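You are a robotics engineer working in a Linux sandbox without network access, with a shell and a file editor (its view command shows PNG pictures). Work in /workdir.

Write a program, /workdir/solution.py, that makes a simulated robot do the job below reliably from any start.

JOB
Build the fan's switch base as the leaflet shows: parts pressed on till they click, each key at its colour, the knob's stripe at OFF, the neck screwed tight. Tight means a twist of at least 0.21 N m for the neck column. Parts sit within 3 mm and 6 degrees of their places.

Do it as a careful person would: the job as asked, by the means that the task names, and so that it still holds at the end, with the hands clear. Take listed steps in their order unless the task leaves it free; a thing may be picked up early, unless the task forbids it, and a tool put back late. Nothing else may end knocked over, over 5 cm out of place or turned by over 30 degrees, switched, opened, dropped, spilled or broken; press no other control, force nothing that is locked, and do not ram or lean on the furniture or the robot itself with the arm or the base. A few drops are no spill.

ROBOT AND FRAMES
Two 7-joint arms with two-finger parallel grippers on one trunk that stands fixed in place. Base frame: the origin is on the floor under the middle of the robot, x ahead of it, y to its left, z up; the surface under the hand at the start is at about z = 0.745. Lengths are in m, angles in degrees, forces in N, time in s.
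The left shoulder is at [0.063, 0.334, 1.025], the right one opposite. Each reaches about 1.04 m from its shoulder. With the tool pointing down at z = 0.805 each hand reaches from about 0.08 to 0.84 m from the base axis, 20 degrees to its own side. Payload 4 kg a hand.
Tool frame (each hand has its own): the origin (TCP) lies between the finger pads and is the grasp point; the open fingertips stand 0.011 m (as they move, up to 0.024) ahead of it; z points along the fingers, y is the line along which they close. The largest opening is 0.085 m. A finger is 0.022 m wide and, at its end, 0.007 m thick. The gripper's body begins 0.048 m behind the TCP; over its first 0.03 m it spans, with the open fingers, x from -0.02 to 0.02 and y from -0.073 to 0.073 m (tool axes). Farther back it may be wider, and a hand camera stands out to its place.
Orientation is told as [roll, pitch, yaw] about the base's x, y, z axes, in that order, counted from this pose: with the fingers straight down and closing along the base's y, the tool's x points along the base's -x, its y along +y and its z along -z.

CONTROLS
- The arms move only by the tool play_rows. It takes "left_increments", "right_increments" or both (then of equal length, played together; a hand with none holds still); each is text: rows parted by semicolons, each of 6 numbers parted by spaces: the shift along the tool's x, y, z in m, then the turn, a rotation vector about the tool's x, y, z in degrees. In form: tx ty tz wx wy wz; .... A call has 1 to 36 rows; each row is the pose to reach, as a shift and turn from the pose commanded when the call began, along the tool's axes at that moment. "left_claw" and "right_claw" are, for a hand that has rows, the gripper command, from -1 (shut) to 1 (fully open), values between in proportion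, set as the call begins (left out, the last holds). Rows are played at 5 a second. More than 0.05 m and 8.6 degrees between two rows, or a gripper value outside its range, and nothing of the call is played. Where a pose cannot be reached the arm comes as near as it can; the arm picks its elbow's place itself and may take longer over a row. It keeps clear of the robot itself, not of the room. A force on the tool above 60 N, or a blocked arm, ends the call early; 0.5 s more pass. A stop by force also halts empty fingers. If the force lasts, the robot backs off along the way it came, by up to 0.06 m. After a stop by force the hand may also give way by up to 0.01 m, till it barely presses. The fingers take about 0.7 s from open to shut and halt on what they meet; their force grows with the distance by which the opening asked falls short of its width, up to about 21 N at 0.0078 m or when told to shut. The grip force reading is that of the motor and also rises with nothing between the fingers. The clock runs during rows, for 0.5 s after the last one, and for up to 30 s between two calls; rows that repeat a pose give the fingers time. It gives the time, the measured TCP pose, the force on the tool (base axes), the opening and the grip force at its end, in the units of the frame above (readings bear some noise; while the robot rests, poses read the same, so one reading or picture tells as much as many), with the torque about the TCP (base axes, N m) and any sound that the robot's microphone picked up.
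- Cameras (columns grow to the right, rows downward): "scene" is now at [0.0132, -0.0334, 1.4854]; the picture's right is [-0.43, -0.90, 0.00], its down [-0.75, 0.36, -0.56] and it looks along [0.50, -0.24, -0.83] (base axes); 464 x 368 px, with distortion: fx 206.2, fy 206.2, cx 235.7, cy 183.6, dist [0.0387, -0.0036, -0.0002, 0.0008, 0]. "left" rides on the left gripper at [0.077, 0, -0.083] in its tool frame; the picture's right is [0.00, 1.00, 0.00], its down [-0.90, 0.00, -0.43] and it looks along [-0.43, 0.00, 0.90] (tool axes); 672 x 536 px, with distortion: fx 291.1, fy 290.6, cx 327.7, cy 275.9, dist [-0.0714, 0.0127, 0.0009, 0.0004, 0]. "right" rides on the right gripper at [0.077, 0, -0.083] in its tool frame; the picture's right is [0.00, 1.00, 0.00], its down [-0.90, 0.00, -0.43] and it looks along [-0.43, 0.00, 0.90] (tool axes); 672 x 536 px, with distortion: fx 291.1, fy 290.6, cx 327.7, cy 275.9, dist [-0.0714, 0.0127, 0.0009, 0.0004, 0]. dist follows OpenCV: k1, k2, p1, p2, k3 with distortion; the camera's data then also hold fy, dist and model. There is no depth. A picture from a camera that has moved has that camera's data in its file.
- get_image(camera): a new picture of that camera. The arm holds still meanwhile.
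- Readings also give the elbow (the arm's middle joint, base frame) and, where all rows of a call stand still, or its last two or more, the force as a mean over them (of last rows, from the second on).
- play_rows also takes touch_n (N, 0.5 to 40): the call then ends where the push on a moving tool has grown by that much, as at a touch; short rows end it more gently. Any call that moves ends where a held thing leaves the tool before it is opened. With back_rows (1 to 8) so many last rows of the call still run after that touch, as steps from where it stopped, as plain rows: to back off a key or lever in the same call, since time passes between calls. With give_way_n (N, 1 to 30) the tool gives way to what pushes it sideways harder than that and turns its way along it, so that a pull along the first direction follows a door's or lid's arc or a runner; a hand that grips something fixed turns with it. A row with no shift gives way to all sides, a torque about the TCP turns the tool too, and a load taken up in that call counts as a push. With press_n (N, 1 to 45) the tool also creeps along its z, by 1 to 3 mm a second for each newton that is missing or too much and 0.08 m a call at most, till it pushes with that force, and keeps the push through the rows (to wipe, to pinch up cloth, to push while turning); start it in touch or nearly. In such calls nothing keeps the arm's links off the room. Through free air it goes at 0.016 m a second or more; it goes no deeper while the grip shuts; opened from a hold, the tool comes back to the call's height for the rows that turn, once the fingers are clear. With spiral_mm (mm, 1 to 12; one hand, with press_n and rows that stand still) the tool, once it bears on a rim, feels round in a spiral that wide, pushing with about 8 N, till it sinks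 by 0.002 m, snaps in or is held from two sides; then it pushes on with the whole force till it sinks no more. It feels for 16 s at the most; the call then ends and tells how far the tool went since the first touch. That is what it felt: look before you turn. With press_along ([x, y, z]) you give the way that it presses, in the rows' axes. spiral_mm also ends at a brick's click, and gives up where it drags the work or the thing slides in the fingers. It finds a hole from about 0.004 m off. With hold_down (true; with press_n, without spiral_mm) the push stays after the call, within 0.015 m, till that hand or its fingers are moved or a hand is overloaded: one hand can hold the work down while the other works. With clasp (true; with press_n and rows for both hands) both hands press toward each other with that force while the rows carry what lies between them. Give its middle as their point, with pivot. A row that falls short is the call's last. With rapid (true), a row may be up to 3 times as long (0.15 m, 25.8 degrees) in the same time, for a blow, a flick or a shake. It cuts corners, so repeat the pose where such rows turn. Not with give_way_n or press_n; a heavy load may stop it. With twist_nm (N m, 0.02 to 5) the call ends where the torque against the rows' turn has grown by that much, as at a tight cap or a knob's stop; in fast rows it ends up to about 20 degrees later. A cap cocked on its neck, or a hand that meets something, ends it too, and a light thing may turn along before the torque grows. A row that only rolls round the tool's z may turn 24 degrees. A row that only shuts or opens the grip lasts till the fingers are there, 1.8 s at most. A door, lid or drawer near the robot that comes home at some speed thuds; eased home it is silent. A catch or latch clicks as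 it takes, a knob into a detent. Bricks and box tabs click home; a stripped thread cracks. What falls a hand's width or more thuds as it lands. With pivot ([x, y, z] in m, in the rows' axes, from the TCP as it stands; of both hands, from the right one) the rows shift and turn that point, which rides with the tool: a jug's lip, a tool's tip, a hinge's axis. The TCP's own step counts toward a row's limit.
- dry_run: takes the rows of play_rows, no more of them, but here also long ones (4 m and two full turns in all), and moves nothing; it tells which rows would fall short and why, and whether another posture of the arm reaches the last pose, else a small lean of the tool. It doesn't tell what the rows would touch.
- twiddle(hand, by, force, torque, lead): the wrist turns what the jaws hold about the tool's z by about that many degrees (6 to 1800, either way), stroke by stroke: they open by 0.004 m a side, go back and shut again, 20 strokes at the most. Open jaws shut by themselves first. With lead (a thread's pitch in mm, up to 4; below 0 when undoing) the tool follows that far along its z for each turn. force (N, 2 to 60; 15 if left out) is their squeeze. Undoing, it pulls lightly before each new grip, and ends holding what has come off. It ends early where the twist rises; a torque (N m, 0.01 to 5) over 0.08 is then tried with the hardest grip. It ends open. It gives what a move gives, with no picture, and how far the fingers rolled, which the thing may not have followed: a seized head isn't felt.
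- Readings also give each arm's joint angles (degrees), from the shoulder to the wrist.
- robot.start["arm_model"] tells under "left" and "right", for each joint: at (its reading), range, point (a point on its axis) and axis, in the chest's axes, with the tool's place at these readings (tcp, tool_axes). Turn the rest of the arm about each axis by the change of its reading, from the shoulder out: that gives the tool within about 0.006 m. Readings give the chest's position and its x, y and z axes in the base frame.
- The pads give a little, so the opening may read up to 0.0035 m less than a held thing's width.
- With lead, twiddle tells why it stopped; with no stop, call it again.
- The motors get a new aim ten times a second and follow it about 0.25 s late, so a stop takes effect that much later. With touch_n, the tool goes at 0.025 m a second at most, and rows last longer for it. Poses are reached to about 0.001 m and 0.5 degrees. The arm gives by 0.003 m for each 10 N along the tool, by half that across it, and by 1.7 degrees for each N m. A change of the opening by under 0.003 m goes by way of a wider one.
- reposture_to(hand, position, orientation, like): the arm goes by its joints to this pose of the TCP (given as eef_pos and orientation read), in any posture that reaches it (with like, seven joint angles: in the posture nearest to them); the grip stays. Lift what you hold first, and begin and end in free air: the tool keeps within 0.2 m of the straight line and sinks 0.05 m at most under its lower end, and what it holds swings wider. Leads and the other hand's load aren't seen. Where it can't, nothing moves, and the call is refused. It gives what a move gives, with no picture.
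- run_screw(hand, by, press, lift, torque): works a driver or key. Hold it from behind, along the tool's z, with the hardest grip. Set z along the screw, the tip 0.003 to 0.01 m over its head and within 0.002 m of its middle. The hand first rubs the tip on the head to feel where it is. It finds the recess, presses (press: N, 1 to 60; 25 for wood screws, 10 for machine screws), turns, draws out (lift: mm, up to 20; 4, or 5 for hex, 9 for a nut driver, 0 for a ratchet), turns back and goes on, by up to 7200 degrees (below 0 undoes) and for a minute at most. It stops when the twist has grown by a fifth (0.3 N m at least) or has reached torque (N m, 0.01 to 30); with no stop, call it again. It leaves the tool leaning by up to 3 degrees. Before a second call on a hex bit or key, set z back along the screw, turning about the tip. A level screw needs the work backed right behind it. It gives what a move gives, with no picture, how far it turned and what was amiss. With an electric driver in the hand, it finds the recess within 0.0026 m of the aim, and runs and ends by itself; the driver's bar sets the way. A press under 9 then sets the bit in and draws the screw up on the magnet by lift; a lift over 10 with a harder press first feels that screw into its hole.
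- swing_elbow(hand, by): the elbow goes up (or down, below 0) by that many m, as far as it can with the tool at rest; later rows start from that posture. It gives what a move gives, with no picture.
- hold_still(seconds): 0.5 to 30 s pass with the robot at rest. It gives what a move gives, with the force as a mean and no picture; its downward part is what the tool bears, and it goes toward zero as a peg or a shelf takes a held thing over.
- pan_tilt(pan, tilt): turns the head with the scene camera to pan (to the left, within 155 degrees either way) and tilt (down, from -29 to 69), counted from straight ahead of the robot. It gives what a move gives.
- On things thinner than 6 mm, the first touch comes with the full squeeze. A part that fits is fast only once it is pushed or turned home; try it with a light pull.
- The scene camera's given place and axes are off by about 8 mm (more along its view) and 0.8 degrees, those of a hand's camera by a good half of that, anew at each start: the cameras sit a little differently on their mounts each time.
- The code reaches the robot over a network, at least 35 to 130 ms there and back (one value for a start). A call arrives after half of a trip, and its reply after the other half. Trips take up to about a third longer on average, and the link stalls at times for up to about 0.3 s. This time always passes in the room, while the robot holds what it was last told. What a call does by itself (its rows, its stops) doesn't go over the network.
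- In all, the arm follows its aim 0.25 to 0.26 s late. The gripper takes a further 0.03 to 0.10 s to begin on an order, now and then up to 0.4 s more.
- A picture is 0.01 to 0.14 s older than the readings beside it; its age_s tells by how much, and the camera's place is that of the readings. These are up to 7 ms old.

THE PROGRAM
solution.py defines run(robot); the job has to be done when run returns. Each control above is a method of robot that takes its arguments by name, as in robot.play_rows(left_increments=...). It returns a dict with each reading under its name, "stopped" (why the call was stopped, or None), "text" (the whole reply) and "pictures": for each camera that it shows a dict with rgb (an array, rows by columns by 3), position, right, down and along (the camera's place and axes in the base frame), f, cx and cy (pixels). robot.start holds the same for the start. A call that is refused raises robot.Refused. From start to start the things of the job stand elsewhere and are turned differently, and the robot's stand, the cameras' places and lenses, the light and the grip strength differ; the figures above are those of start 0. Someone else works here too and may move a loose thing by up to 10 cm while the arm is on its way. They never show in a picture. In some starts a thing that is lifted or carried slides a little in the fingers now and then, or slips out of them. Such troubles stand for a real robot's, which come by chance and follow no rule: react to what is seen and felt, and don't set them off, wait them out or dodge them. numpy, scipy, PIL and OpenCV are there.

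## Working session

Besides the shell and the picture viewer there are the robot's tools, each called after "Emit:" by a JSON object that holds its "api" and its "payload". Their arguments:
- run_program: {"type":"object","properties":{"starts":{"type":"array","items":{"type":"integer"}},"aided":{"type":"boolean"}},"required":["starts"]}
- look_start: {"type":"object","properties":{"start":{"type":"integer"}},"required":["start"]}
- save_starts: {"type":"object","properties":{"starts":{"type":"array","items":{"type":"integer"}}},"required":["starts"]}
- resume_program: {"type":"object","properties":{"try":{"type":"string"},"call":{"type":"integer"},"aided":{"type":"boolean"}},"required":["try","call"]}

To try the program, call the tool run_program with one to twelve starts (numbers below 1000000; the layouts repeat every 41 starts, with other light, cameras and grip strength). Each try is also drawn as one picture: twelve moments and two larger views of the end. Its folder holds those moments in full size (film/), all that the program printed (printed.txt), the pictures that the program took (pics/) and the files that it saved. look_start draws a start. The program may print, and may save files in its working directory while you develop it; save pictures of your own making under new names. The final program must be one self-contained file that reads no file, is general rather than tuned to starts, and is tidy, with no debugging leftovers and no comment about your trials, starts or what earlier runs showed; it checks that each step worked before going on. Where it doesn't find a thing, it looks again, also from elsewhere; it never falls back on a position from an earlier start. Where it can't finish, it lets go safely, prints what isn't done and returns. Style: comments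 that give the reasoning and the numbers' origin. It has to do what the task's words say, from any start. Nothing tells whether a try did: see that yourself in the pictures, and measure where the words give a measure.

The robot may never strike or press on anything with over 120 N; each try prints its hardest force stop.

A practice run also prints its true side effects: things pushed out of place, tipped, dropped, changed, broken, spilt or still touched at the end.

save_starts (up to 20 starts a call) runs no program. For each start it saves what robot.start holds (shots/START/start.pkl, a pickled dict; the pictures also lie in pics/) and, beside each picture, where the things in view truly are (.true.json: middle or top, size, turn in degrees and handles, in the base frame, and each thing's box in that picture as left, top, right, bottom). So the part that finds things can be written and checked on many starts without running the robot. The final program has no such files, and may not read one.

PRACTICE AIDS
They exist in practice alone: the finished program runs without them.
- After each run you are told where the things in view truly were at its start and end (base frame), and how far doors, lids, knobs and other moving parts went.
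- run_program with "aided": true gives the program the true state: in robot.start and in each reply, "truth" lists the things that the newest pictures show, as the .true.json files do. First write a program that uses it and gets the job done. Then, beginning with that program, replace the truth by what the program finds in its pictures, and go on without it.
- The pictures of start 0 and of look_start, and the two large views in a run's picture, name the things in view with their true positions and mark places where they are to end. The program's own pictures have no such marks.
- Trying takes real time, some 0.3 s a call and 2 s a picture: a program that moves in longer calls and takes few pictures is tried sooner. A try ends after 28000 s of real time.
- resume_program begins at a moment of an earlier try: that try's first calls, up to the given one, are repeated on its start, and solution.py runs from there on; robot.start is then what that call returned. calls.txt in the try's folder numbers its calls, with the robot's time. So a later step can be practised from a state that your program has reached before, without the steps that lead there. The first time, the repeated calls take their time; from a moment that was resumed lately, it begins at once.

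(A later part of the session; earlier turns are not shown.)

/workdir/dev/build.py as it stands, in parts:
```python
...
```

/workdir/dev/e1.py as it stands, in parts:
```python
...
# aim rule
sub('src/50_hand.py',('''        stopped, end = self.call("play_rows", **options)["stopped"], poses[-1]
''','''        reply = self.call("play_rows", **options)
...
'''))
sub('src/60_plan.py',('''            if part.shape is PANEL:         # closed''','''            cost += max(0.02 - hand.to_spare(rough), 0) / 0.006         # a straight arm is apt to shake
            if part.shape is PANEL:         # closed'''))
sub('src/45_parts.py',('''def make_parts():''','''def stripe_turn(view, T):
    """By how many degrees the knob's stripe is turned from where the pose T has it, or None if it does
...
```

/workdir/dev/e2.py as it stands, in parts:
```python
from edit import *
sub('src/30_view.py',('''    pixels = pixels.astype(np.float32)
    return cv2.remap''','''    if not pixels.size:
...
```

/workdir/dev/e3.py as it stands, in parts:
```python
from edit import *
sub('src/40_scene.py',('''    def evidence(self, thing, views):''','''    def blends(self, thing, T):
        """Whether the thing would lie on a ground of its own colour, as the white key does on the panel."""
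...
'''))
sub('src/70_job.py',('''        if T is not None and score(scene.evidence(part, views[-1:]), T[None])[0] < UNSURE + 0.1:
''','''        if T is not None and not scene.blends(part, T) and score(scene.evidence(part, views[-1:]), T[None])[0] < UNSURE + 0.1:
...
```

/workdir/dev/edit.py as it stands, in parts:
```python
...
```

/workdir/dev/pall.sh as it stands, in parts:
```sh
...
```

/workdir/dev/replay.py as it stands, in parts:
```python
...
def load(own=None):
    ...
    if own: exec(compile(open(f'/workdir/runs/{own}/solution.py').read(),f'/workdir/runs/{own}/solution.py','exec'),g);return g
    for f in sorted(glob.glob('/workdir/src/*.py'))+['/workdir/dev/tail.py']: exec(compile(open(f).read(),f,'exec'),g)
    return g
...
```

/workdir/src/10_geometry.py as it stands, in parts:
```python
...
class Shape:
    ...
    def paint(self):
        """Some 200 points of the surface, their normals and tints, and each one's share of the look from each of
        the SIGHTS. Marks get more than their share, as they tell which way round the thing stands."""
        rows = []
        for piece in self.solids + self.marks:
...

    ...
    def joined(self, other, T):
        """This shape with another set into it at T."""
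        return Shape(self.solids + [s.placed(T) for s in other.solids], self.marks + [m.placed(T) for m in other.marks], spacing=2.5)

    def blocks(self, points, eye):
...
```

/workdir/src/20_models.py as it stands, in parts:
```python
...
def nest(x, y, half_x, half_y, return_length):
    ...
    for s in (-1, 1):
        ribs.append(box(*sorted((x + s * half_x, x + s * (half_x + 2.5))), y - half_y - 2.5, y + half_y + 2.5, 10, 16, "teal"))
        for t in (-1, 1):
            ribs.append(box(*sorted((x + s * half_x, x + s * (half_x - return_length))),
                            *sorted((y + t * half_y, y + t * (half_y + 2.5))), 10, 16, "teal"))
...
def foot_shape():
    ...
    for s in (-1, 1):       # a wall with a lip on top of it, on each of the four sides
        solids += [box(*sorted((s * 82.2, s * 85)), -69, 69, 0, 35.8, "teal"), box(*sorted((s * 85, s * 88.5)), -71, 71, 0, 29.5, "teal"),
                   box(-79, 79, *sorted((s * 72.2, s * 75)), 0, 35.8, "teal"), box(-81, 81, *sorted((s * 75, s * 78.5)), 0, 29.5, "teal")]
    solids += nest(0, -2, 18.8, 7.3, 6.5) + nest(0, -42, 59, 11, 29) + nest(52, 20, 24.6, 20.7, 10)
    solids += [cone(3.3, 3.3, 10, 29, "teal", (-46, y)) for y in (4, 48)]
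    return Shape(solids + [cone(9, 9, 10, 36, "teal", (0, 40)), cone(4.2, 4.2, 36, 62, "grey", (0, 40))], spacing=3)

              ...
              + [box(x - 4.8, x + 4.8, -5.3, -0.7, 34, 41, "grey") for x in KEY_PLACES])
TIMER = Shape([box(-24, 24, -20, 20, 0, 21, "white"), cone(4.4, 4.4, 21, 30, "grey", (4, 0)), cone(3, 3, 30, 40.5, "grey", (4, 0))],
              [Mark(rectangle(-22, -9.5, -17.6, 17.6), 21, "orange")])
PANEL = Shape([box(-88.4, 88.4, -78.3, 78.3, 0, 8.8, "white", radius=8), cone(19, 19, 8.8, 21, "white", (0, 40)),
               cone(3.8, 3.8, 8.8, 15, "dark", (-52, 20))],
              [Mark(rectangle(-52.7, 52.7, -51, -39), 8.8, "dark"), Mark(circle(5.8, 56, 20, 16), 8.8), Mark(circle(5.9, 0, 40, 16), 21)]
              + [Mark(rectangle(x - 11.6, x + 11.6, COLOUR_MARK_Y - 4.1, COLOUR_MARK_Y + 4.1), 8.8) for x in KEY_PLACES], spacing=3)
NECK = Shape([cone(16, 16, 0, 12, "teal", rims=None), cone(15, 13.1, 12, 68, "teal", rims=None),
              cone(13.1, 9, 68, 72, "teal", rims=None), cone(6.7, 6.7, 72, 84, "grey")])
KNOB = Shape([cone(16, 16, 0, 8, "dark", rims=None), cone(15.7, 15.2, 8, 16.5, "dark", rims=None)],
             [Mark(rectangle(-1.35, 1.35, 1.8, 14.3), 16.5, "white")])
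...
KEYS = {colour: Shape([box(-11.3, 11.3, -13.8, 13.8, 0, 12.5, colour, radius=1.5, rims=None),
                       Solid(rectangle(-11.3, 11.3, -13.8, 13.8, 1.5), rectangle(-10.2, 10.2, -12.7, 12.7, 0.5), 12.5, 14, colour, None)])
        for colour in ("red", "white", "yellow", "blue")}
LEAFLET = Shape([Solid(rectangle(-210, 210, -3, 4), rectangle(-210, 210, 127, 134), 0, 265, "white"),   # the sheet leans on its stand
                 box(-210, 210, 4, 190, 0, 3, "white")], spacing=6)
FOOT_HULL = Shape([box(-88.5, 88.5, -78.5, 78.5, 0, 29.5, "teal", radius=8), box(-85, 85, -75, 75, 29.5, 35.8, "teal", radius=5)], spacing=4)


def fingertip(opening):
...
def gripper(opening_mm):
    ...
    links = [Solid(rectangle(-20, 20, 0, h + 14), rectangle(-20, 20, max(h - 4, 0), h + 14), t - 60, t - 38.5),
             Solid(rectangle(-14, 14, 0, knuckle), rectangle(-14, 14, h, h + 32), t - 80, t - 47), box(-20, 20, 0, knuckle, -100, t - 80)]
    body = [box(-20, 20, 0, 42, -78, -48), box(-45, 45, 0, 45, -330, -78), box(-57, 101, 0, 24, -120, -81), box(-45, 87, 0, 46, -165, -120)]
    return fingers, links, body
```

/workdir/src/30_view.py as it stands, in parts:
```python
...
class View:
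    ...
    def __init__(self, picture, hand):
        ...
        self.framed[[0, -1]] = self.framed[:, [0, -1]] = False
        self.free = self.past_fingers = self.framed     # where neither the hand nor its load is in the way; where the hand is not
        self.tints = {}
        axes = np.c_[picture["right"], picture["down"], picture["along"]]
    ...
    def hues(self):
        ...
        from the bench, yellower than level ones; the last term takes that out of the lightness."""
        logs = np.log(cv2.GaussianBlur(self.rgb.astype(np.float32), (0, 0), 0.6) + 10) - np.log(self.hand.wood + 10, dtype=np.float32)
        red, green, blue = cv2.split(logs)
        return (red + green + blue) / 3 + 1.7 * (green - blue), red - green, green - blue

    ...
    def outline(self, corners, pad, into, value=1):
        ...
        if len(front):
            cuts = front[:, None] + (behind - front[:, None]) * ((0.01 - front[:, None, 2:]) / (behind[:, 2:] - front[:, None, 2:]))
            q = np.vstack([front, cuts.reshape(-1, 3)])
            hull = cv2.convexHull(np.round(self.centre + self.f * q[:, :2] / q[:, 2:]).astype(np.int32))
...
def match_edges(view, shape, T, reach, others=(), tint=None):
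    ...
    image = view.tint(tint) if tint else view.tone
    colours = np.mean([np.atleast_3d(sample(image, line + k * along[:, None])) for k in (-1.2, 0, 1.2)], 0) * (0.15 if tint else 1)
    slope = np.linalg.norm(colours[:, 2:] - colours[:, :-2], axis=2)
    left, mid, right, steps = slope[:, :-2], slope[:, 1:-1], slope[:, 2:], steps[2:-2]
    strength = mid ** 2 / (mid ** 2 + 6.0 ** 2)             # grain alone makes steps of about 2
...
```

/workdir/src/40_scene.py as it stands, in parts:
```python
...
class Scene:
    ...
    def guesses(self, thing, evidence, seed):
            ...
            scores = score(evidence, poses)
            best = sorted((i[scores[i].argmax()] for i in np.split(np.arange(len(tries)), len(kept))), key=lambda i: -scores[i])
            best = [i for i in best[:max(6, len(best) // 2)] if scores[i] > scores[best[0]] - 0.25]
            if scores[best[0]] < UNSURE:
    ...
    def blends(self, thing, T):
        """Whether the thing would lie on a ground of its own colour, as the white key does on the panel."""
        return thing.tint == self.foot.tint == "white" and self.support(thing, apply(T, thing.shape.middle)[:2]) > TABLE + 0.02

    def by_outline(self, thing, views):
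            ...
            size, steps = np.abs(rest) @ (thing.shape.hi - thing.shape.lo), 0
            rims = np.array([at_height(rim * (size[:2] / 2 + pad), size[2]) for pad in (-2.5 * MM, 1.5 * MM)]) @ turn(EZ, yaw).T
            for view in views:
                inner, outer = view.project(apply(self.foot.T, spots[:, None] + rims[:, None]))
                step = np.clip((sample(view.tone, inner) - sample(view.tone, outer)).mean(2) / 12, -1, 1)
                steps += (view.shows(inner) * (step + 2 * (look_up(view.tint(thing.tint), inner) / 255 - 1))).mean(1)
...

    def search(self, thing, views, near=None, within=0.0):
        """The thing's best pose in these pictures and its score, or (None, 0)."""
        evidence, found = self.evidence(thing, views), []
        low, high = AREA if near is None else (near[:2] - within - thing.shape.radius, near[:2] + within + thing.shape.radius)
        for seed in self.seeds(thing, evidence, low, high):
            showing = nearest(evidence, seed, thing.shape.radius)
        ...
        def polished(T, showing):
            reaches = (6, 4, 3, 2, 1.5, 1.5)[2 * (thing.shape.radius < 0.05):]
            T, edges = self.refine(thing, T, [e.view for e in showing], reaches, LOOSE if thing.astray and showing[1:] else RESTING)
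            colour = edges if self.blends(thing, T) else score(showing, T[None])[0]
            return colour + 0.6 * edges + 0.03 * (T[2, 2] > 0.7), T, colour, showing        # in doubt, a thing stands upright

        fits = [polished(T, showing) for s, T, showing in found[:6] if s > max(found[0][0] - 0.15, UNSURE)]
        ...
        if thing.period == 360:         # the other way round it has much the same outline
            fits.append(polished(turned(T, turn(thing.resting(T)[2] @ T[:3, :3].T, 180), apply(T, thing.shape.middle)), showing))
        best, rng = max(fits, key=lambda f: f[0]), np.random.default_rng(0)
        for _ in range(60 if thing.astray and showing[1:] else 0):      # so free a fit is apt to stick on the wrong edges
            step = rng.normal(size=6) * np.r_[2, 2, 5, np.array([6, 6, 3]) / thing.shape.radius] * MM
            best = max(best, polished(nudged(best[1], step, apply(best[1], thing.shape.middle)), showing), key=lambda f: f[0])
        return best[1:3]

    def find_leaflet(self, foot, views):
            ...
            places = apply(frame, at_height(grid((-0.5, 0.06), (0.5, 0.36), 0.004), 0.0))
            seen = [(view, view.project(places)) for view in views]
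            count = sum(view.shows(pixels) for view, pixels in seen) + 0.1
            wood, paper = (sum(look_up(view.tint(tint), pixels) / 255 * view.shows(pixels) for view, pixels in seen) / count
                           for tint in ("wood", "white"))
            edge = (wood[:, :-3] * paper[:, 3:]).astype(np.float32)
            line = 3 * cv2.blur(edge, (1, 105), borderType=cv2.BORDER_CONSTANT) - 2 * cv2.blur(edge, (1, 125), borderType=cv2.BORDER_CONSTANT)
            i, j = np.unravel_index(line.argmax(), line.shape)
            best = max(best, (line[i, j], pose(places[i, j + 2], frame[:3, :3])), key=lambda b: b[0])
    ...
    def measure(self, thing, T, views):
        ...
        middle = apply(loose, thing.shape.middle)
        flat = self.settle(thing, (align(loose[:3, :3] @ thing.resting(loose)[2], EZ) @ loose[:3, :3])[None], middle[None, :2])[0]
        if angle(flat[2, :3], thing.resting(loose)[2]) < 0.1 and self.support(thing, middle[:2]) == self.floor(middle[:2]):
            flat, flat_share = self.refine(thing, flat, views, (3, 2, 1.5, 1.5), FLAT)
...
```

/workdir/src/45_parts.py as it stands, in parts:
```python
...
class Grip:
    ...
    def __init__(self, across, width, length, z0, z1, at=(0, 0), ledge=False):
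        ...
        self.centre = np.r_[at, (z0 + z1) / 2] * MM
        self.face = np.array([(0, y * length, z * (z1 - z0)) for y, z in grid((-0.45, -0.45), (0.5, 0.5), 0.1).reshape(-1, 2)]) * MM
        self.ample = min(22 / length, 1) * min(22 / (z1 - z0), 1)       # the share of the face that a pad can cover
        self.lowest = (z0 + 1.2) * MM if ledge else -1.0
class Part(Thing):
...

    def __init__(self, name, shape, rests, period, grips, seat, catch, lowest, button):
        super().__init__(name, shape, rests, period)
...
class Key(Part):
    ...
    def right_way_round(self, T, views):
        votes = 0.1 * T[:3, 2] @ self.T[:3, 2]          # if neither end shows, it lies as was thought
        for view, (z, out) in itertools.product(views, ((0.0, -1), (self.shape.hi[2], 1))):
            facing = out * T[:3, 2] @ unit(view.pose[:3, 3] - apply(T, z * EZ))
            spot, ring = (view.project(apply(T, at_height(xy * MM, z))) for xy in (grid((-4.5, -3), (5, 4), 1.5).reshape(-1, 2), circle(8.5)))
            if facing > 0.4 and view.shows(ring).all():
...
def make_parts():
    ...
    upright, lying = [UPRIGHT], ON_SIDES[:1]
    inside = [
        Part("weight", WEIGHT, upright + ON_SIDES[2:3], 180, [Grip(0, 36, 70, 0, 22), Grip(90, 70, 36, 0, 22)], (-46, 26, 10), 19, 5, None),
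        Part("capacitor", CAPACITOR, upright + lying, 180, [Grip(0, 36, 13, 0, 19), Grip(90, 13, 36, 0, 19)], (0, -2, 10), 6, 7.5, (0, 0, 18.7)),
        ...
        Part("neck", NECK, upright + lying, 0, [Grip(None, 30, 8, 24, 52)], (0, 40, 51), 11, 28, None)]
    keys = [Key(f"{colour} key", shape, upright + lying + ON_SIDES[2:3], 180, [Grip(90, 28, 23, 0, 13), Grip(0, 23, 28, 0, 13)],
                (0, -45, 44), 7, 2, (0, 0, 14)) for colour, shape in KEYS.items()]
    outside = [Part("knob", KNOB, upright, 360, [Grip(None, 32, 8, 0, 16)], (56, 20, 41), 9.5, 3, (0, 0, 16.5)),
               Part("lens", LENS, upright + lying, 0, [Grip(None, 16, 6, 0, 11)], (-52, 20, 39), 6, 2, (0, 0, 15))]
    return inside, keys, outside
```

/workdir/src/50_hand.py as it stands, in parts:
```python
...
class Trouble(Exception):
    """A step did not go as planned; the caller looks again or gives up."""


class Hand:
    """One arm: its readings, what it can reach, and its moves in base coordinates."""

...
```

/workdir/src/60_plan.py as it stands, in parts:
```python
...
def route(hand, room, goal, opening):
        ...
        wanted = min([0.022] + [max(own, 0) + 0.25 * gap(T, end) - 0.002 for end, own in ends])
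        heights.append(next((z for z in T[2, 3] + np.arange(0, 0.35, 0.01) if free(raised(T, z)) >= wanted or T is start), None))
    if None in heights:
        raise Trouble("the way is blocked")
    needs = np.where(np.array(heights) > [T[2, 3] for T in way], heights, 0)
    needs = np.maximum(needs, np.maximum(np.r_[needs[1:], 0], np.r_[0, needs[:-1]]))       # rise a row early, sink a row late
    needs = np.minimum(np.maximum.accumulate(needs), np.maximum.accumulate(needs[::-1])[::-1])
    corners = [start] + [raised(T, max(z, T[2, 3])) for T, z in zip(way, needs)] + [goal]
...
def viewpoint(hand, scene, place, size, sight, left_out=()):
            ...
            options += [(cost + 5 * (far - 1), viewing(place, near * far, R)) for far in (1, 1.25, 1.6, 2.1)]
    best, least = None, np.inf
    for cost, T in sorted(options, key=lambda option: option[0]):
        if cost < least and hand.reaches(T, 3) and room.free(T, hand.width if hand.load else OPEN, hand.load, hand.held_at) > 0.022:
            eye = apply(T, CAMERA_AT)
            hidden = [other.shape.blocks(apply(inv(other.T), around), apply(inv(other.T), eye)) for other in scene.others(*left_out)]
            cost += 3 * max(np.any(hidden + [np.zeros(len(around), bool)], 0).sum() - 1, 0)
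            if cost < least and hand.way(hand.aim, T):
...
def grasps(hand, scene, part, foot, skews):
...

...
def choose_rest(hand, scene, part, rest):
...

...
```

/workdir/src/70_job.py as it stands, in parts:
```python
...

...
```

```bash
cd /workdir; mkdir -p dev/bak && cp -r src dev/bak/src_0925; cd dev; cat > /tmp/t1.py <<'EOF'
import sys; sys.path.insert(0,'/workdir/dev')
from edit import sub,cut
sub('src/10_geometry.py',
('''        return Shape(self.solids + [s.placed(T) for s in other.solids], self.marks + [m.placed(T) for m in other.marks], spacing=2.5)
''','''        solids, marks = ([piece.placed(T) for piece in pieces] for pieces in (other.solids, other.marks))
        return Shape(self.solids + solids, self.marks + marks, spacing=2.5)
'''),
('''        """Some 200 points of the surface, their normals and tints, and each one's share of the look from each of
        the SIGHTS. Marks get more than their share, as they tell which way round the thing stands."""
''','''        """Some 200 points of the surface, their normals and tints, and for each of the SIGHTS how much of
        the picture each point stands for. Marks are sampled more densely than solids, as they tell which
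        way round the thing stands."""
'''))
sub('src/20_models.py',
('''        ribs.append(box(*sorted((x + s * half_x, x + s * (half_x + 2.5))), y - half_y - 2.5, y + half_y + 2.5, 10, 16, "teal"))
''','''        ribs.append(box(*sorted((x + s * half_x, x + s * (half_x + 2.5))),
                        y - half_y - 2.5, y + half_y + 2.5, 10, 16, "teal"))
'''),
('''        solids += [box(*sorted((s * 82.2, s * 85)), -69, 69, 0, 35.8, "teal"), box(*sorted((s * 85, s * 88.5)), -71, 71, 0, 29.5, "teal"),
                   box(-79, 79, *sorted((s * 72.2, s * 75)), 0, 35.8, "teal"), box(-81, 81, *sorted((s * 75, s * 78.5)), 0, 29.5, "teal")]
''','''        solids += [box(*sorted((s * 82.2, s * 85)), -69, 69, 0, 35.8, "teal"),
                   box(*sorted((s * 85, s * 88.5)), -71, 71, 0, 29.5, "teal"),
                   box(-79, 79, *sorted((s * 72.2, s * 75)), 0, 35.8, "teal"),
                   box(-81, 81, *sorted((s * 75, s * 78.5)), 0, 29.5, "teal")]
'''),
('''TIMER = Shape([box(-24, 24, -20, 20, 0, 21, "white"), cone(4.4, 4.4, 21, 30, "grey", (4, 0)), cone(3, 3, 30, 40.5, "grey", (4, 0))],
''','''TIMER = Shape([box(-24, 24, -20, 20, 0, 21, "white"),
               cone(4.4, 4.4, 21, 30, "grey", (4, 0)), cone(3, 3, 30, 40.5, "grey", (4, 0))],
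'''),
('''              [Mark(rectangle(-52.7, 52.7, -51, -39), 8.8, "dark"), Mark(circle(5.8, 56, 20, 16), 8.8), Mark(circle(5.9, 0, 40, 16), 21)]
              + [Mark(rectangle(x - 11.6, x + 11.6, COLOUR_MARK_Y - 4.1, COLOUR_MARK_Y + 4.1), 8.8) for x in KEY_PLACES], spacing=3)
''','''              [Mark(rectangle(-52.7, 52.7, -51, -39), 8.8, "dark"),
               Mark(circle(5.8, 56, 20, 16), 8.8), Mark(circle(5.9, 0, 40, 16), 21)]
              + [Mark(rectangle(x - 11.6, x + 11.6, COLOUR_MARK_Y - 4.1, COLOUR_MARK_Y + 4.1), 8.8) for x in KEY_PLACES],
              spacing=3)
'''),
('''                       Solid(rectangle(-11.3, 11.3, -13.8, 13.8, 1.5), rectangle(-10.2, 10.2, -12.7, 12.7, 0.5), 12.5, 14, colour, None)])
''','''                       Solid(rectangle(-11.3, 11.3, -13.8, 13.8, 1.5), rectangle(-10.2, 10.2, -12.7, 12.7, 0.5),
                             12.5, 14, colour, None)])
'''),
('''LEAFLET = Shape([Solid(rectangle(-210, 210, -3, 4), rectangle(-210, 210, 127, 134), 0, 265, "white"),   # the sheet leans on its stand
                 box(-210, 210, 4, 190, 0, 3, "white")], spacing=6)
FOOT_HULL = Shape([box(-88.5, 88.5, -78.5, 78.5, 0, 29.5, "teal", radius=8), box(-85, 85, -75, 75, 29.5, 35.8, "teal", radius=5)], spacing=4)
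''','''LEAFLET = Shape([Solid(rectangle(-210, 210, -3, 4), rectangle(-210, 210, 127, 134), 0, 265, "white"),   # the sheet
                 box(-210, 210, 4, 190, 0, 3, "white")], spacing=6)                                     # and its stand
FOOT_HULL = Shape([box(-88.5, 88.5, -78.5, 78.5, 0, 29.5, "teal", radius=8),
                   box(-85, 85, -75, 75, 29.5, 35.8, "teal", radius=5)], spacing=4)
'''),
('''             Solid(rectangle(-14, 14, 0, knuckle), rectangle(-14, 14, h, h + 32), t - 80, t - 47), box(-20, 20, 0, knuckle, -100, t - 80)]
    body = [box(-20, 20, 0, 42, -78, -48), box(-45, 45, 0, 45, -330, -78), box(-57, 101, 0, 24, -120, -81), box(-45, 87, 0, 46, -165, -120)]
''','''             Solid(rectangle(-14, 14, 0, knuckle), rectangle(-14, 14, h, h + 32), t - 80, t - 47),
             box(-20, 20, 0, knuckle, -100, t - 80)]
    body = [box(-20, 20, 0, 42, -78, -48), box(-45, 45, 0, 45, -330, -78),
            box(-57, 101, 0, 24, -120, -81), box(-45, 87, 0, 46, -165, -120)]       # the camera and its bracket
'''))
sub('src/30_view.py',
('''        self.free = self.past_fingers = self.framed     # where neither the hand nor its load is in the way; where the hand is not
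''','''        self.past_fingers = self.framed         # where the hand is not in the way
        self.free = self.framed                 # where its load is not either
'''),
('''        logs = np.log(cv2.GaussianBlur(self.rgb.astype(np.float32), (0, 0), 0.6) + 10) - np.log(self.hand.wood + 10, dtype=np.float32)
        red, green, blue = cv2.split(logs)
''','''        smooth = cv2.GaussianBlur(self.rgb.astype(np.float32), (0, 0), 0.6)
        red, green, blue = cv2.split(np.log(smooth + 10) - np.log(self.hand.wood + 10, dtype=np.float32))
'''),
('''            cuts = front[:, None] + (behind - front[:, None]) * ((0.01 - front[:, None, 2:]) / (behind[:, 2:] - front[:, None, 2:]))
''','''            lines = behind - front[:, None]
            cuts = front[:, None] + lines * ((0.01 - front[:, None, 2:]) / lines[..., 2:])
'''),
('''    colours = np.mean([np.atleast_3d(sample(image, line + k * along[:, None])) for k in (-1.2, 0, 1.2)], 0) * (0.15 if tint else 1)
''','''    colours = np.mean([np.atleast_3d(sample(image, line + k * along[:, None])) for k in (-1.2, 0, 1.2)], 0)
    colours *= 0.15 if tint else 1
'''))
sub('src/40_scene.py',
('''            best = sorted((i[scores[i].argmax()] for i in np.split(np.arange(len(tries)), len(kept))), key=lambda i: -scores[i])
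''','''            groups = np.split(np.arange(len(tries)), len(kept))
            best = sorted((i[scores[i].argmax()] for i in groups), key=lambda i: -scores[i])
'''),
('''        return thing.tint == self.foot.tint == "white" and self.support(thing, apply(T, thing.shape.middle)[:2]) > TABLE + 0.02
''','''        on_foot = self.support(thing, apply(T, thing.shape.middle)[:2]) > TABLE + 0.02
        return on_foot and thing.tint == self.foot.tint == "white"
'''),
('''            rims = np.array([at_height(rim * (size[:2] / 2 + pad), size[2]) for pad in (-2.5 * MM, 1.5 * MM)]) @ turn(EZ, yaw).T
            for view in views:
                inner, outer = view.project(apply(self.foot.T, spots[:, None] + rims[:, None]))
''','''            rims = np.array([at_height(rim * (size[:2] / 2 + pad), size[2]) for pad in (-2.5 * MM, 1.5 * MM)])
            for view in views:
                inner, outer = view.project(apply(self.foot.T, spots[:, None] + rims[:, None] @ turn(EZ, yaw).T))
'''),
('''        low, high = AREA if near is None else (near[:2] - within - thing.shape.radius, near[:2] + within + thing.shape.radius)
''','''        low, high = AREA if near is None else (near[:2] + side * (within + thing.shape.radius) for side in (-1, 1))
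'''),
('''            T, edges = self.refine(thing, T, [e.view for e in showing], reaches, LOOSE if thing.astray and showing[1:] else RESTING)
            colour = edges if self.blends(thing, T) else score(showing, T[None])[0]
            return colour + 0.6 * edges + 0.03 * (T[2, 2] > 0.7), T, colour, showing        # in doubt, a thing stands upright
''','''            doubt = LOOSE if thing.astray and showing[1:] else RESTING
            T, edges = self.refine(thing, T, [e.view for e in showing], reaches, doubt)
            # By edges alone a true fit finds 0.7 or more, a false one up to 0.54: FOUND belongs halfway between.
            merit = edges - 0.07 if self.blends(thing, T) else score(showing, T[None])[0]
            return merit + 0.6 * edges + 0.03 * (T[2, 2] > 0.7), T, merit, showing      # in doubt, it stands upright
'''),
('''            fits.append(polished(turned(T, turn(thing.resting(T)[2] @ T[:3, :3].T, 180), apply(T, thing.shape.middle)), showing))
''','''            half_turn = turn(thing.resting(T)[2] @ T[:3, :3].T, 180)
            fits.append(polished(turned(T, half_turn, apply(T, thing.shape.middle)), showing))
'''),
('''            best = max(best, polished(nudged(best[1], step, apply(best[1], thing.shape.middle)), showing), key=lambda f: f[0])
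''','''            T = nudged(best[1], step, apply(best[1], thing.shape.middle))
            best = max(best, polished(T, showing), key=lambda f: f[0])
'''),
('''            line = 3 * cv2.blur(edge, (1, 105), borderType=cv2.BORDER_CONSTANT) - 2 * cv2.blur(edge, (1, 125), borderType=cv2.BORDER_CONSTANT)
''','''            sheet, longer = (cv2.blur(edge, (1, cells), borderType=cv2.BORDER_CONSTANT) for cells in (105, 125))
            line = 3 * sheet - 2 * longer           # 105 cells are the sheet's 0.42 m; the line has to end there
'''),
('''        flat = self.settle(thing, (align(loose[:3, :3] @ thing.resting(loose)[2], EZ) @ loose[:3, :3])[None], middle[None, :2])[0]
''','''        levelled = align(loose[:3, :3] @ thing.resting(loose)[2], EZ) @ loose[:3, :3]
        flat = self.settle(thing, levelled[None], middle[None, :2])[0]
'''))
sub('src/45_parts.py',
('''        self.face = np.array([(0, y * length, z * (z1 - z0)) for y, z in grid((-0.45, -0.45), (0.5, 0.5), 0.1).reshape(-1, 2)]) * MM
''','''        shares = grid((-0.45, -0.45), (0.5, 0.5), 0.1).reshape(-1, 2)
        self.face = np.array([(0, y * length, z * (z1 - z0)) for y, z in shares]) * MM
'''),
('''        votes = 0.1 * T[:3, 2] @ self.T[:3, 2]          # if neither end shows, it lies as was thought
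''','''        votes = 0.1 * T[:3, 2] @ self.T[:3, 2]          # if neither end shows, it lies as was thought
        patches = grid((-4.5, -3), (5, 4), 1.5).reshape(-1, 2), circle(8.5)
'''),
('''for xy in (grid((-4.5, -3), (5, 4), 1.5).reshape(-1, 2), circle(8.5)))''','''for xy in patches)'''))
cut('src/45_parts.py','    inside = [\n','    return inside, keys, outside','''    inside = [Part("weight", WEIGHT, upright + ON_SIDES[2:3], 180, [Grip(0, 36, 70, 0, 22), Grip(90, 70, 36, 0, 22)],
                   seat=(-46, 26, 10), catch=19, lowest=5),
              Part("capacitor", CAPACITOR, upright + lying, 180, [Grip(0, 36, 13, 0, 19), Grip(90, 13, 36, 0, 19)],
                   seat=(0, -2, 10), catch=6, lowest=7.5, button=(0, 0, 18.7)),
              Part("switch block", BLOCK, upright + ON_SIDES[:2], 360,
                   [Grip(90, 20, 60, 0, 18), Grip(0, 43, 9, 18, 34, (0, -3), ledge=True)],
                   seat=(0, -42, 10), catch=6, lowest=7.5, button=(14.5, -3, 41)),
              Part("timer", TIMER, upright + ON_SIDES, 360, [Grip(0, 48, 40, 0, 21), Grip(90, 40, 48, 0, 21)],
                   seat=(52, 20, 10), catch=6, lowest=7.5, button=(4, 0, 40.5)),
              Part("panel", PANEL, upright, 360, [Grip(None, 38, 8, 8.8, 21, (0, 40), ledge=True)],
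                   seat=(0, 0, 30), catch=26, lowest=10),
              Part("neck", NECK, upright + lying, 0, [Grip(None, 30, 8, 24, 52)], seat=(0, 40, 51), catch=11, lowest=28)]
    keys = [Key(f"{colour} key", shape, upright + lying + ON_SIDES[2:3], 180, [Grip(90, 28, 23, 0, 13), Grip(0, 23, 28, 0, 13)],
                seat=(0, -45, 44), catch=7, lowest=2, button=(0, 0, 14)) for colour, shape in KEYS.items()]
    outside = [Part("knob", KNOB, upright, 360, [Grip(None, 32, 8, 0, 16)],
                    seat=(56, 20, 41), catch=9.5, lowest=3, button=(0, 0, 16.5)),
               Part("lens", LENS, upright + lying, 0, [Grip(None, 16, 6, 0, 11)],
                    seat=(-52, 20, 39), catch=6, lowest=2, button=(0, 0, 15))]
''')
sub('src/45_parts.py',('seat, catch, lowest, button):','seat, catch, lowest, button=None):'),
('''    keys = [Key(f"{colour} key", shape, upright + lying + ON_SIDES[2:3], 180, [Grip(90, 28, 23, 0, 13), Grip(0, 23, 28, 0, 13)],
''','''    keys = [Key(f"{colour} key", shape, upright + lying + ON_SIDES[2:3], 180,
                [Grip(90, 28, 23, 0, 13), Grip(0, 23, 28, 0, 13)],
'''))
sub('src/60_plan.py',
('''        heights.append(next((z for z in T[2, 3] + np.arange(0, 0.35, 0.01) if free(raised(T, z)) >= wanted or T is start), None))
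''','''        levels = T[2, 3] + np.arange(0, 0.35, 0.01)
        heights.append(next((z for z in levels if T is start or free(raised(T, z)) >= wanted), None))
'''),
('''    needs = np.maximum(needs, np.maximum(np.r_[needs[1:], 0], np.r_[0, needs[:-1]]))       # rise a row early, sink a row late
''','''    needs = np.max([needs, np.r_[needs[1:], 0], np.r_[0, needs[:-1]]], 0)       # rise a row early, sink a row late
'''),
('''    best, least = None, np.inf
    for cost, T in sorted(options, key=lambda option: option[0]):
        if cost < least and hand.reaches(T, 3) and room.free(T, hand.width if hand.load else OPEN, hand.load, hand.held_at) > 0.022:
            eye = apply(T, CAMERA_AT)
            hidden = [other.shape.blocks(apply(inv(other.T), around), apply(inv(other.T), eye)) for other in scene.others(*left_out)]
''','''    best, least, opening = None, np.inf, hand.width if hand.load else OPEN
    for cost, T in sorted(options, key=lambda option: option[0]):
        if cost < least and hand.reaches(T, 3) and room.free(T, opening, hand.load, hand.held_at) > 0.022:
            eye = apply(T, CAMERA_AT)
            hidden = [other.shape.blocks(apply(inv(other.T), around), apply(inv(other.T), eye))
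                      for other in scene.others(*left_out)]
'''),
('''                    if hand.reaches(part.T @ tool) and hand.reaches(shifted(foot @ seat @ tool, EZ * (part.catch + 0.008))):
                        yield Grasp(grip, tool, cost + extra + abs(hand.wrist_angles(foot @ seat @ tool)[1] - roll) / 400, seat=seat)
            better = turn(closing, -90 * np.sign(lean)) if present is OVERTURNED else UPRIGHT       # a quarter turn at a time
            for rest, delay in {0: (better, 5), int(present is not better): (present, 5 if present is better else 14)}.values():
                if angle(rest @ fingers, -EZ) < 65 and (rest is present or not skew):
''','''                    there = foot @ seat @ tool
                    if hand.reaches(part.T @ tool) and hand.reaches(shifted(there, EZ * (part.catch + 0.008))):
                        yield Grasp(grip, tool, cost + extra + abs(hand.wrist_angles(there)[1] - roll) / 400, seat=seat)
            # An overturned part is righted a quarter turn at a time. Putting one down as it lay gains little.
            better = turn(closing, -90 * np.sign(lean)) if present is OVERTURNED else UPRIGHT
            for rest, delay in [(better, 5), (present, 14)][:1 if present is better else 2]:
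                slant_there = angle(rest @ fingers, -EZ)
                if slant_there < 65 and (rest is present or not skew):
'''),
('''cost + extra + delay + angle(rest @ fingers, -EZ) / 60, rest=rest''','''cost + extra + delay + slant_there / 60, rest=rest'''),
('''    spots = scene.bench[np.abs(np.linalg.norm(scene.bench - hand.shoulder[:2], axis=1) - 0.53) < 0.14 - part.shape.radius / 3]
''','''    out = np.linalg.norm(scene.bench - hand.shoulder[:2], axis=1)
    spots = scene.bench[np.abs(out - 0.53) < 0.14 - part.shape.radius / 3]      # the band where the hand turns freely
'''),
('''        tools = [pose(apply(T, part.shape.middle) - 0.012 * leaning(toward, lean), tool_axes(toward + roll, leaning(toward, lean)))
                 for lean, roll in ((30, 0), (60, 180))]
        return all(hand.reaches(tool, 2) and room.beside(tool, OPEN) > 0.008 and room.under(tool, OPEN) > -0.006 for tool in tools)

    spots = (spot for spot in spots[good][np.argsort(cost[good])] if hand.reaches(pose(np.r_[spot, TABLE + 0.05], tool_axes(180)), 4))
''','''        tools = [pose(apply(T, part.shape.middle) - 0.012 * fingers, tool_axes(toward + roll, fingers))
                 for fingers, roll in ((leaning(toward, 30), 0), (leaning(toward, 60), 180))]
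        return all(hand.reaches(tool, 2) and room.beside(tool, OPEN) > 0.008 and room.under(tool, OPEN) > -0.006
                   for tool in tools)

    spots = (spot for spot in spots[good][np.argsort(cost[good])]
             if hand.reaches(pose(np.r_[spot, TABLE + 0.05], tool_axes(180)), 4))
'''))
sub('src/70_job.py',
('''        self.loose = sorted(parts, key=lambda part: -np.prod(part.shape.hi - part.shape.lo))     # a big thing, once found, explains look-alikes on it
''','''        # Big things are sought first: once found, they explain the look-alikes on them.
        self.loose = sorted(parts, key=lambda part: -np.prod(part.shape.hi - part.shape.lo))
'''),
('''            hand.wood = np.median(np.vstack([look_up(v.rgb, v.project(places))[v.shows(v.project(places))] for v in views]), 0)
''','''            seen = [(view, view.project(places)) for view in views]
            hand.wood = np.median(np.vstack([look_up(view.rgb, pixels)[view.shows(pixels)] for view, pixels in seen]), 0)
'''),
('''                views.append(self.picture_from(viewing(T[:3, 3] + 0.02 * EZ, distance, tool_axes(yaw, leaning(yaw, lean)))))
''','''                axes = tool_axes(yaw, leaning(yaw, lean))
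                views.append(self.picture_from(viewing(T[:3, 3] + 0.02 * EZ, distance, axes)))
'''),
('''            T = max((fit(FOOT, T @ pose(R=turn(EZ, yaw)), views[6:], (2,), (1, 1, 0, 0, 0, 1)) for yaw in (0, 180)), key=lambda f: f[1])[0]
''','''            T = best_fit(fit(FOOT, T @ pose(R=turn(EZ, yaw)), views[-4:], (2,), (1, 1, 0, 0, 0, 1)) for yaw in (0, 180))[0]
'''),
('''        if T is not None and not scene.blends(part, T) and score(scene.evidence(part, views[-1:]), T[None])[0] < UNSURE + 0.1:
            merit = 0
''','''        if T is not None and not scene.blends(part, T) and scene.agreement(part, T, views[-1]) < UNSURE + 0.1:
            merit = 0
'''),
('''part.T is not None and score(self.scene.evidence(part, [view]), part.T[None])[0] < 0.15:''','''part.T is not None and self.scene.agreement(part, part.T, view) < 0.15:'''),
('''        for side, size, offset in ((0, 0, None), (0, 0.13, None), (90, 0.1, None), (-90, 0.1, None), (0, 0, 0), (0, 0, 12), (0, 0, -12)):
''','''        wider = [(0, 0.13, None), (90, 0.1, None), (-90, 0.1, None)]
        for side, size, offset in [(0, 0, None)] + wider + [(0, 0, offset) for offset in (0, 12, -12)]:
'''),
('''                    aimed_at = part.middle
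                    views = [self.look(aimed_at, part.shape.radius, side + more, [part]) for more in (100, -100, 0)[0 if part.astray else 2:]]
''','''                    aimed_at, sides = part.middle, (side + 100, side - 100, side) if part.astray else (side,)
                    views = [self.look(aimed_at, part.shape.radius, each, [part]) for each in sides]
'''),
('''        for offsets in (np.vstack([[0, 0], circle(3 * MM, n=6)]), line * [1, 0], line * [0, 1], line * [1, 0], line * [0, 1]):
            T = max((fit(shape, T @ pose(np.r_[xy, 0]), views, (3, 2), SHIFTED, hiding) for xy in offsets), key=lambda f: f[1])[0]
''','''        for offsets in [np.vstack([[0, 0], circle(3 * MM, n=6)])] + 2 * [line * [1, 0], line * [0, 1]]:
            T = best_fit(fit(shape, T @ pose(np.r_[xy, 0]), views, (3, 2), SHIFTED, hiding) for xy in offsets)[0]
'''),
('''            T, share = max((self.fit_foot(views, start) for start in starts), key=lambda f: f[1])
''','''            T, share = best_fit(self.fit_foot(views, start) for start in starts)
'''),
('''        ways = list(itertools.product(range(-3, 4), np.arange(0, 14, 0.5), (0, -2, 2, -4, 4, -7, 7, -10, 10, -15, 15), [0]))
''','''        # The ways in which it may have moved: mm along the tool's x and z, degrees about its y and z.
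        ways = list(itertools.product(range(-3, 4), np.arange(0, 14, 0.5), (0, -2, 2, -4, 4, -7, 7, -10, 10, -15, 15), [0]))
'''),
('''(fingertip(hand.width) - 0.008) * EZ        # mm along the tool's x and z, degrees about its y and z
''','''(fingertip(hand.width) - 0.008) * EZ
'''),
('''        kept = np.minimum(colour_step(view, np.array([place_all(hand.pose @ slides, side) for side in pairs])), before) / (before + 3)
        merit = kept.sum(1) * (1 - np.abs(ways) @ [0.015, 0.002, 0.008, 0.008])         # weight draws a part down, and seldom aside
''','''        now = colour_step(view, np.array([place_all(hand.pose @ slides, side) for side in pairs]))
        unlikely = np.abs(ways) @ [0.015, 0.002, 0.008, 0.008]          # weight draws a part down, and seldom aside
        merit = (np.minimum(now, before) / (before + 3)).sum(1) * (1 - unlikely)
'''),
('''            reply = hand.call("twiddle", hand=hand.name, by=max(1700 - turned_by, 200), force=30, torque=torque, lead=1.2 * PITCH)
''','''            reply = hand.call("twiddle", hand=hand.name, by=max(1700 - turned_by, 200), force=30, torque=torque,
                              lead=1.2 * PITCH)
'''),
('''        colours = score(self.scene.evidence(part, [view]), part.T[None])[0]         # says nothing where it is of the foot's colour
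''','''        colours = self.scene.agreement(part, part.T, view)          # says nothing where it is of the foot's colour
'''),
('''                match = np.array([(look_up(view.tint(key.tint), pixels) / 255 * view.shows(pixels)).mean(1) for key in self.keys])
''','''                match = np.mean([look_up(view.tint(key.tint), pixels) / 255 * view.shows(pixels) for key in self.keys], 2)
'''),
('''            except Trouble as trouble:
                print(f"{part.name}: {trouble}")
''','''            except SETBACKS as trouble:
                print(f"{part.name}: {trouble}")
'''),
('''        except Trouble:
            if hand.load: ''','''        except SETBACKS:
            if hand.load: '''),
('''        except Trouble as trouble:
            print(f"Stopped''','''        except SETBACKS as trouble:
            print(f"Stopped'''))
sub('src/50_hand.py',('''    """A step did not go as planned; the caller looks again or gives up."""
''','''    """A step did not go as planned; the caller looks again or gives up."""


SETBACKS = (Trouble, ValueError, IndexError, cv2.error)         # a fit to a poor picture can come out empty or singular
'''))
sub('src/40_scene.py',('''    def search(self, thing, views, near=None, within=0.0):
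''','''    def agreement(self, thing, T, view):
        return score(self.evidence(thing, [view]), T[None])[0]

    def search(self, thing, views, near=None, within=0.0):
'''))
s=open('/workdir/src/30_view.py').read().rstrip('\n')
open('/workdir/src/30_view.py','w').write(s+'''


def best_fit(fits):
    return max(fits, key=lambda result: result[1])


''')
EOF
python /tmp/t1.py && cd /workdir && python dev/build.py && python -m py_compile solution.py && awk 'length>125 {print FNR":"length": "$0}' solution.py; python -m pyflakes solution.py 2>&1 | head; cat dev/replay.py; cat dev/k9.py
```

```text
python3.13: No module named pyflakes
# offline replay of a logged run through the current src:  python replay.py RUN [stop_at_call]
import sys,os,glob,pickle,cv2,numpy as np
from truth import log
def full_log(run):
    L=log(run);P=[f for f in sorted(glob.glob(f'/workdir/runs/{run}/pics/*.png'),key=lambda f:int(os.path.basename(f).split('_')[0])) if not os.path.basename(f).startswith('000')];i=0
    for n,k,r,t in L[1:]:
        for p in r.get('pictures',{}).values():
            if i<len(P): p['file']=P[i];i+=1
    return L
class End(BaseException): pass
class Replay:
    replay=True
    class Refused(Exception): pass
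    def __init__(s,run,stop=10**9): s.L=full_log(run);s.start=s.L[0][2];s.i=0;s.stop=stop
    def __getattr__(s,n):
        def call(**k):
            s.i+=1
            if s.i>=len(s.L) or s.i>s.stop: raise End('end')
            m,kk,r,t=s.L[s.i]
            if m!=n: raise End(f'diverged at {s.i}: {n} vs {m}')
            if 'refused' in r: raise s.Refused(r['refused'])
            r=dict(r);r['pictures']={c:dict(p,rgb=cv2.imread(p['file'])[...,::-1]) for c,p in r['pictures'].items()}
            return r
        return call
def load(own=None):
    g={}
    if own: exec(compile(open(f'/workdir/runs/{own}/solution.py').read(),f'/workdir/runs/{own}/solution.py','exec'),g);return g
    for f in sorted(glob.glob('/workdir/src/*.py'))+['/workdir/dev/tail.py']: exec(compile(open(f).read(),f,'exec'),g)
    return g
def replay(run,stop=10**9,own=False,hook=None):
    """gives (globals, job, the frames' locals at the stop)"""
    g=load(run if own else None);os.makedirs(f'/tmp/rp/{run}',exist_ok=True);g['_S']['f']=open(f'/tmp/rp/{run}/steps.txt','w')
    if hook: hook(g)
    job=g['Job'](Replay(run,stop));loc={}
    try: job.build()
    except (End,Exception) as e:
        tb=e.__traceback__;print('stopped:',repr(e))
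        if not isinstance(e,(End,g['Trouble'])): import traceback;traceback.print_exc()
        while tb: loc[tb.tb_frame.f_code.co_name]=tb.tb_frame.f_locals;tb=tb.tb_next
    return g,job,loc
if __name__=='__main__': replay(sys.argv[1],int(sys.argv[2]) if sys.argv[2:] else 10**9)
from k8 import *
def show(name,j,key,V,guess):
    key.astray=True;key.T=pose(guess);t=time.time();g['_S']['truth']=V[-1].truth
    T,m=j.scene.search(key,V,key.middle,0.012)
    print(name,len(V),round(m,2),g['_vs'](key,T) if T is not None else None,round(time.time()-t,1))
for run in () and ('034_start62','035_start62'):
    j,key,V=case(run)
    for W in (V[:3],V[3:],V[:1]): show(run,j,key,W,[0.68,-0.27,0.82])
j,key,V=case('032_start62',only=(284,286,288,290))
for W in (V[:3],V[3:]): show('seated',j,key,W,[0.68,-0.27,0.82])
for only in ((153,),(168,),(200,),(153,168,200)):
    j,key,V=case('032_start62',only=only);show('absent',j,key,V,[0.68,-0.27,0.82])
```

```bash
cd /workdir/dev; (timeout 400 python replay.py 032_start55 2>&1 | tail -20; tail -5 /tmp/rp/032_start55/steps.txt) & (timeout 400 python k9.py 2>&1 | tail; ) ; wait
```

```text
  File "/workdir/dev/tail.py", line 35, in w
    t=_time.process_time();r=f(*a,**k);t=_time.process_time()-t
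                             ~^^^^^^^^
  File "/workdir/src/70_job.py", line 56, in get_bearings
    T = scene.search(Thing("foot", FOOT_HULL, period=180), views)[0]
        ~~~~~~~~~~~~^^^^^^^^^^^^^^^^^^^^^^^^^^^^^^^^^^^^^^^^^^^^^
  File "/workdir/dev/tail.py", line 35, in w
    t=_time.process_time();r=f(*a,**k);t=_time.process_time()-t
                             ~^^^^^^^^
  File "/workdir/src/40_scene.py", line 275, in search
    if self.blends(thing, self.foot.T) and (showing := nearest(evidence, self.foot.middle, self.foot.shape.radius)):
       ~~~~~~~~~~~^^^^^^^^^^^^^^^^^^^^
  File "/workdir/src/40_scene.py", line 227, in blends
    on_foot = self.support(thing, apply(T, thing.shape.middle)[:2]) > TABLE + 0.02
                                  ~~~~~^^^^^^^^^^^^^^^^^^^^^^^
  File "/workdir/src/10_geometry.py", line 38, in apply
    return np.asarray(points) @ T[:3, :3].T + T[:3, 3]
                                ~^^^^^^^^
TypeError: 'NoneType' object is not subscriptable
stopped: TypeError("'NoneType' object is not subscriptable")
 11    22   picture 4
 12    24   play_ x10 {'claw': 1.0} p=[ 697.5 -268.5 1017.7] F=[-0.2  0.  -0.7] w=85.1 q6,7=50,3 sw=-1 rk=0.26  
 13    24   picture 5
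 14    27   play_ x10 {'claw': 1.0} p=[ 653.4 -573.8 1017.2] F=[-0.2  0.3  0.6] w=85.1 q6,7=50,8 sw=-7 rk=0.19  
 15    27   picture 6
seated 3 0.63 at [ 667.1 -266.7  805.8] yaw -89.0 tilt 3 | ERR [0.1 0.3 0.8] dyaw -0.0 true tilt 0 6.0
seated 1 0.79 at [ 668.1 -266.6  799.7] yaw -89.7 tilt 0 | ERR [ 1.1  0.4 -5.3] dyaw -0.7 true tilt 0 1.3
absent 1 0.29 at [ 634.  -266.2  807.3] yaw -88.8 tilt 89 | ERR [ 54.  142.8  46.3] dyaw 22.2 true tilt 0 1.1
absent 1 0.47 at [ 653.6 -277.6  806.6] yaw -89.5 tilt 91 | ERR [-12.4 -39.6   0.6] dyaw -0.5 true tilt 0 1.3
absent 1 0.41 at [ 666.  -275.5  804.3] yaw 9.4 tilt 88 | ERR [  0.  -37.5  -1.7] dyaw -81.6 true tilt 0 1.4
absent 3 0.27 at [ 674.  -262.2  807.1] yaw -17.3 tilt 38 | ERR [  8.  -24.2   1.1] dyaw 71.7 true tilt 0 6.4
```

```bash
cd /workdir/dev; timeout 570 bash pall.sh | cut -c1-220
```

```text
0 9s 440 3 rep1 rk0.15 stop15 sw25 miss1
1 11s 560 4 rep8 rk0.14 stop6 sw25 miss2 timer:S45/r20/o16/c7.2 neck:S60/r30/o16/c6.6
2 8s 446 3 rep4 rk0.16 stop14 sw23 miss6
3 9s 383 3 rep6 rk0.14 stop14 sw25 miss2 weight:d0/r7/o16/c3.2
4 6s 415 4 rep1 rk0.14 stop7 sw26 miss29 weight:d0/r8/o16/c3.2
5 no foot
6 8s 503 4 rep4 rk0.14 stop13 sw26 miss6 weight:S45/r30/o16/c7.4
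7 9s 485 5 rep7 rk0.15 stop15 sw25 miss1 timer:S45/r10/o16/c7.5 neck:L90/r12/o16/c14.4 neck:S64/r30/o16/c6.7 white key:S15/r30/o16/c8.5
8 8s 469 4 rep6 rk0.14 stop16 sw25 miss2 lens:S60/r6/o16/c8.8
9 9s 551 6 rep6 rk0.14 stop6 sw25 miss2 timer:S64/r5/o25/c11.2 knob:d0/r5/o16/c0.9
10 no foot
11 11s 473 5 rep10 rk0.19 stop10 sw26 miss1 neck:L90/r8/o16/c14.7 neck:S60/r30/o16/c6.6 red key:S45/r17/o10/c11.4 white key:S30/r30/o16/c8.9
12 7s 444 4 rep7 rk0.14 stop13 sw26 miss4 capacitor:S45/r18/o16/c7.7 timer:d0/r15/o16/c3.8
13 9s 414 3 rep2 rk0.16 stop14 sw26 miss0 capacitor:S8/r5/o16/c5.7
14 no foot
15 6s 382 2 rep4 rk0.18 stop15 sw25 miss0 neck:S60/r16/o16/c6.7
16 8s 482 5 rep9 rk0.13 stop7 sw22 miss6 weight:S30/r5/o16/c9.3 capacitor:L64/r6/o10/c17.4 capacitor:S30/r30/o16/c10.2 red key:S30/r30/o16/c9.6
17 6s 391 2 rep8 rk0.15 stop12 sw25 miss1 timer:S45/r30/o16/c7.4 blue key:d0/r4/o10/c0.5
18 no foot
19 9s 464 5 rep4 rk0.13 stop18 sw25 miss1
20 7s 454 3 rep3 rk0.14 stop13 sw26 miss5 capacitor:d0/r30/o16/c3.3 switch block:S64/r23/o10/c10.1 panel:S30/r30/o16/c9.2
21 no foot
22 8s 428 3 rep10 rk0.13 stop4 sw25 miss3 capacitor:S52/r10/o45/c10.6 timer:d0/r4/o10/c3.4 yellow key:S20/r30/o45/c11.8 blue key:S30/r30/o16/c8.5
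23 8s 464 4 rep4 rk0.17 stop16 sw26 miss3 capacitor:S45/r5/o16/c9.9
24 6s 403 2 rep1 rk0.13 stop20 sw23 miss1
25 8s 481 4 rep7 rk0.14 stop18 sw26 miss0 switch block:S52/r30/o10/c10.5 neck:L105/r30/o16/c14.6 neck:S64/r30/o16/c6.7
26 11s 464 3 rep4 rk0.15 stop9 sw25 miss0 red key:d0/r15/o16/c3.2 lens:L90/r30/o16/c14.3 lens:S30/r30/o16/c11.0
27 8s 542 5 rep8 rk0.13 stop15 sw25 miss2 weight:S60/r17/o15/c7.4
28 no foot
29 7s 409 2 rep8 rk0.16 stop13 sw24 miss1 weight:S45/r18/o15/c7.2
30 9s 564 5 rep11 rk0.14 stop7 sw26 miss3 capacitor:S45/r8/o10/c12.3 timer:S60/r4/o16/c8.0
31 8s 459 4 rep7 rk0.13 stop8 sw26 miss0 red key:S64/r30/o16/c10.3
32 7s 471 6 rep4 rk0.14 stop16 sw24 miss1 timer:S45/r30/o16/c7.5 yellow key:S45/r30/o16/c9.0
33 7s 398 2 rep1 rk0.18 stop16 sw23 miss0
34 8s 396 4 rep1 rk0.14 stop17 sw20 miss1
35 9s 449 3 rep3 rk0.15 stop13 sw23 miss4 knob:d0/r3/o10/c1.1
36 7s 493 4 rep11 rk0.15 stop3 sw26 miss2 switch block:S52/r13/o10/c10.5 neck:S60/r14/o16/c6.6
37 7s 454 3 rep2 rk0.14 stop15 sw26 miss2
38 8s 422 2 rep1 rk0.13 stop6 sw25 miss0 yellow key:S30/r30/o16/c9.3
39 6s 375 1 rep2 rk0.14 stop17 sw25 miss0
40 no foot
```

```bash
cd /workdir/dev; python - <<'EOF'
from edit import sub
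sub('src/40_scene.py',('''        on_foot = self.support(thing, apply(T, thing.shape.middle)[:2]) > TABLE + 0.02
        return on_foot and thing.tint == self.foot.tint == "white"
''','''        alike = thing.tint == self.foot.tint == "white"
        return alike and self.support(thing, apply(T, thing.shape.middle)[:2]) > TABLE + 0.02
'''))
EOF
(timeout 500 python replay.py 032_start55 2>&1 | tail -20; tail -5 /tmp/rp/032_start55/steps.txt | cut -c1-200) & (timeout 500 python replay.py 032_start69 2>&1 | tail -20; tail -5 /tmp/rp/032_start69/steps.txt| cut -c1-200) ; wait
```

```text
timer: the fingers met something on their way down
panel: the arm did not get where it should (out of reach)
stopped: End('diverged at 157: play_rows vs get_image')
155   303    spot panel same=True at [ 671.7 -646.5  764.2] yaw -97.2 tilt 5 | ERR [-0.3 -0.5  0.2] dyaw -0.2 true tilt 5
155   303    grasp UP w=38 open=54 lean=15 skew=0 cost=6.1 tip=[ 7.8 40.7 12.8] room=30.0
156   306   play_ x6 {'claw': 0.2705882352941176} p=[ 710.7 -655.7  818. ] F=[-0.4 -0.1  0.8] w=54.0 q6,7=89,-63 sw=-21 rk=0.16  
156   306 !!! panel: the arm did not get where it should (out of reach)
156   306  -- back_off
285   650   play_ x12 {'touch_n': np.float64(15.1)} p=[ 732.2 -228.6  820.3] F=[-1.2  0.   0.9] w=15.9 q6,7=76,-108 sw=-24 rk=0.26 TOUCH row 12 {'heard': 'snap'}
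285   650    push 1 sprung False
286   651   play_ x1 {'claw': -0.29647058823529415} p=[ 732.2 -228.6  820.2] F=[-0.2  1.1 -0.2] w=29.8 q6,7=77,-109 sw=-24 rk=0.26  
286   651  -- finish
287   652   play_ x4  p=[ 732.5 -228.6  850.7] F=[-0.1  0.   0.9] w=29.8 q6,7=80,-109 sw=-24 rk=0.26  
```

```bash
cd /workdir; python dev/build.py dev/tail.py; python -m py_compile solution.py; wc -l solution.py
```

```text
2171 solution.py
```

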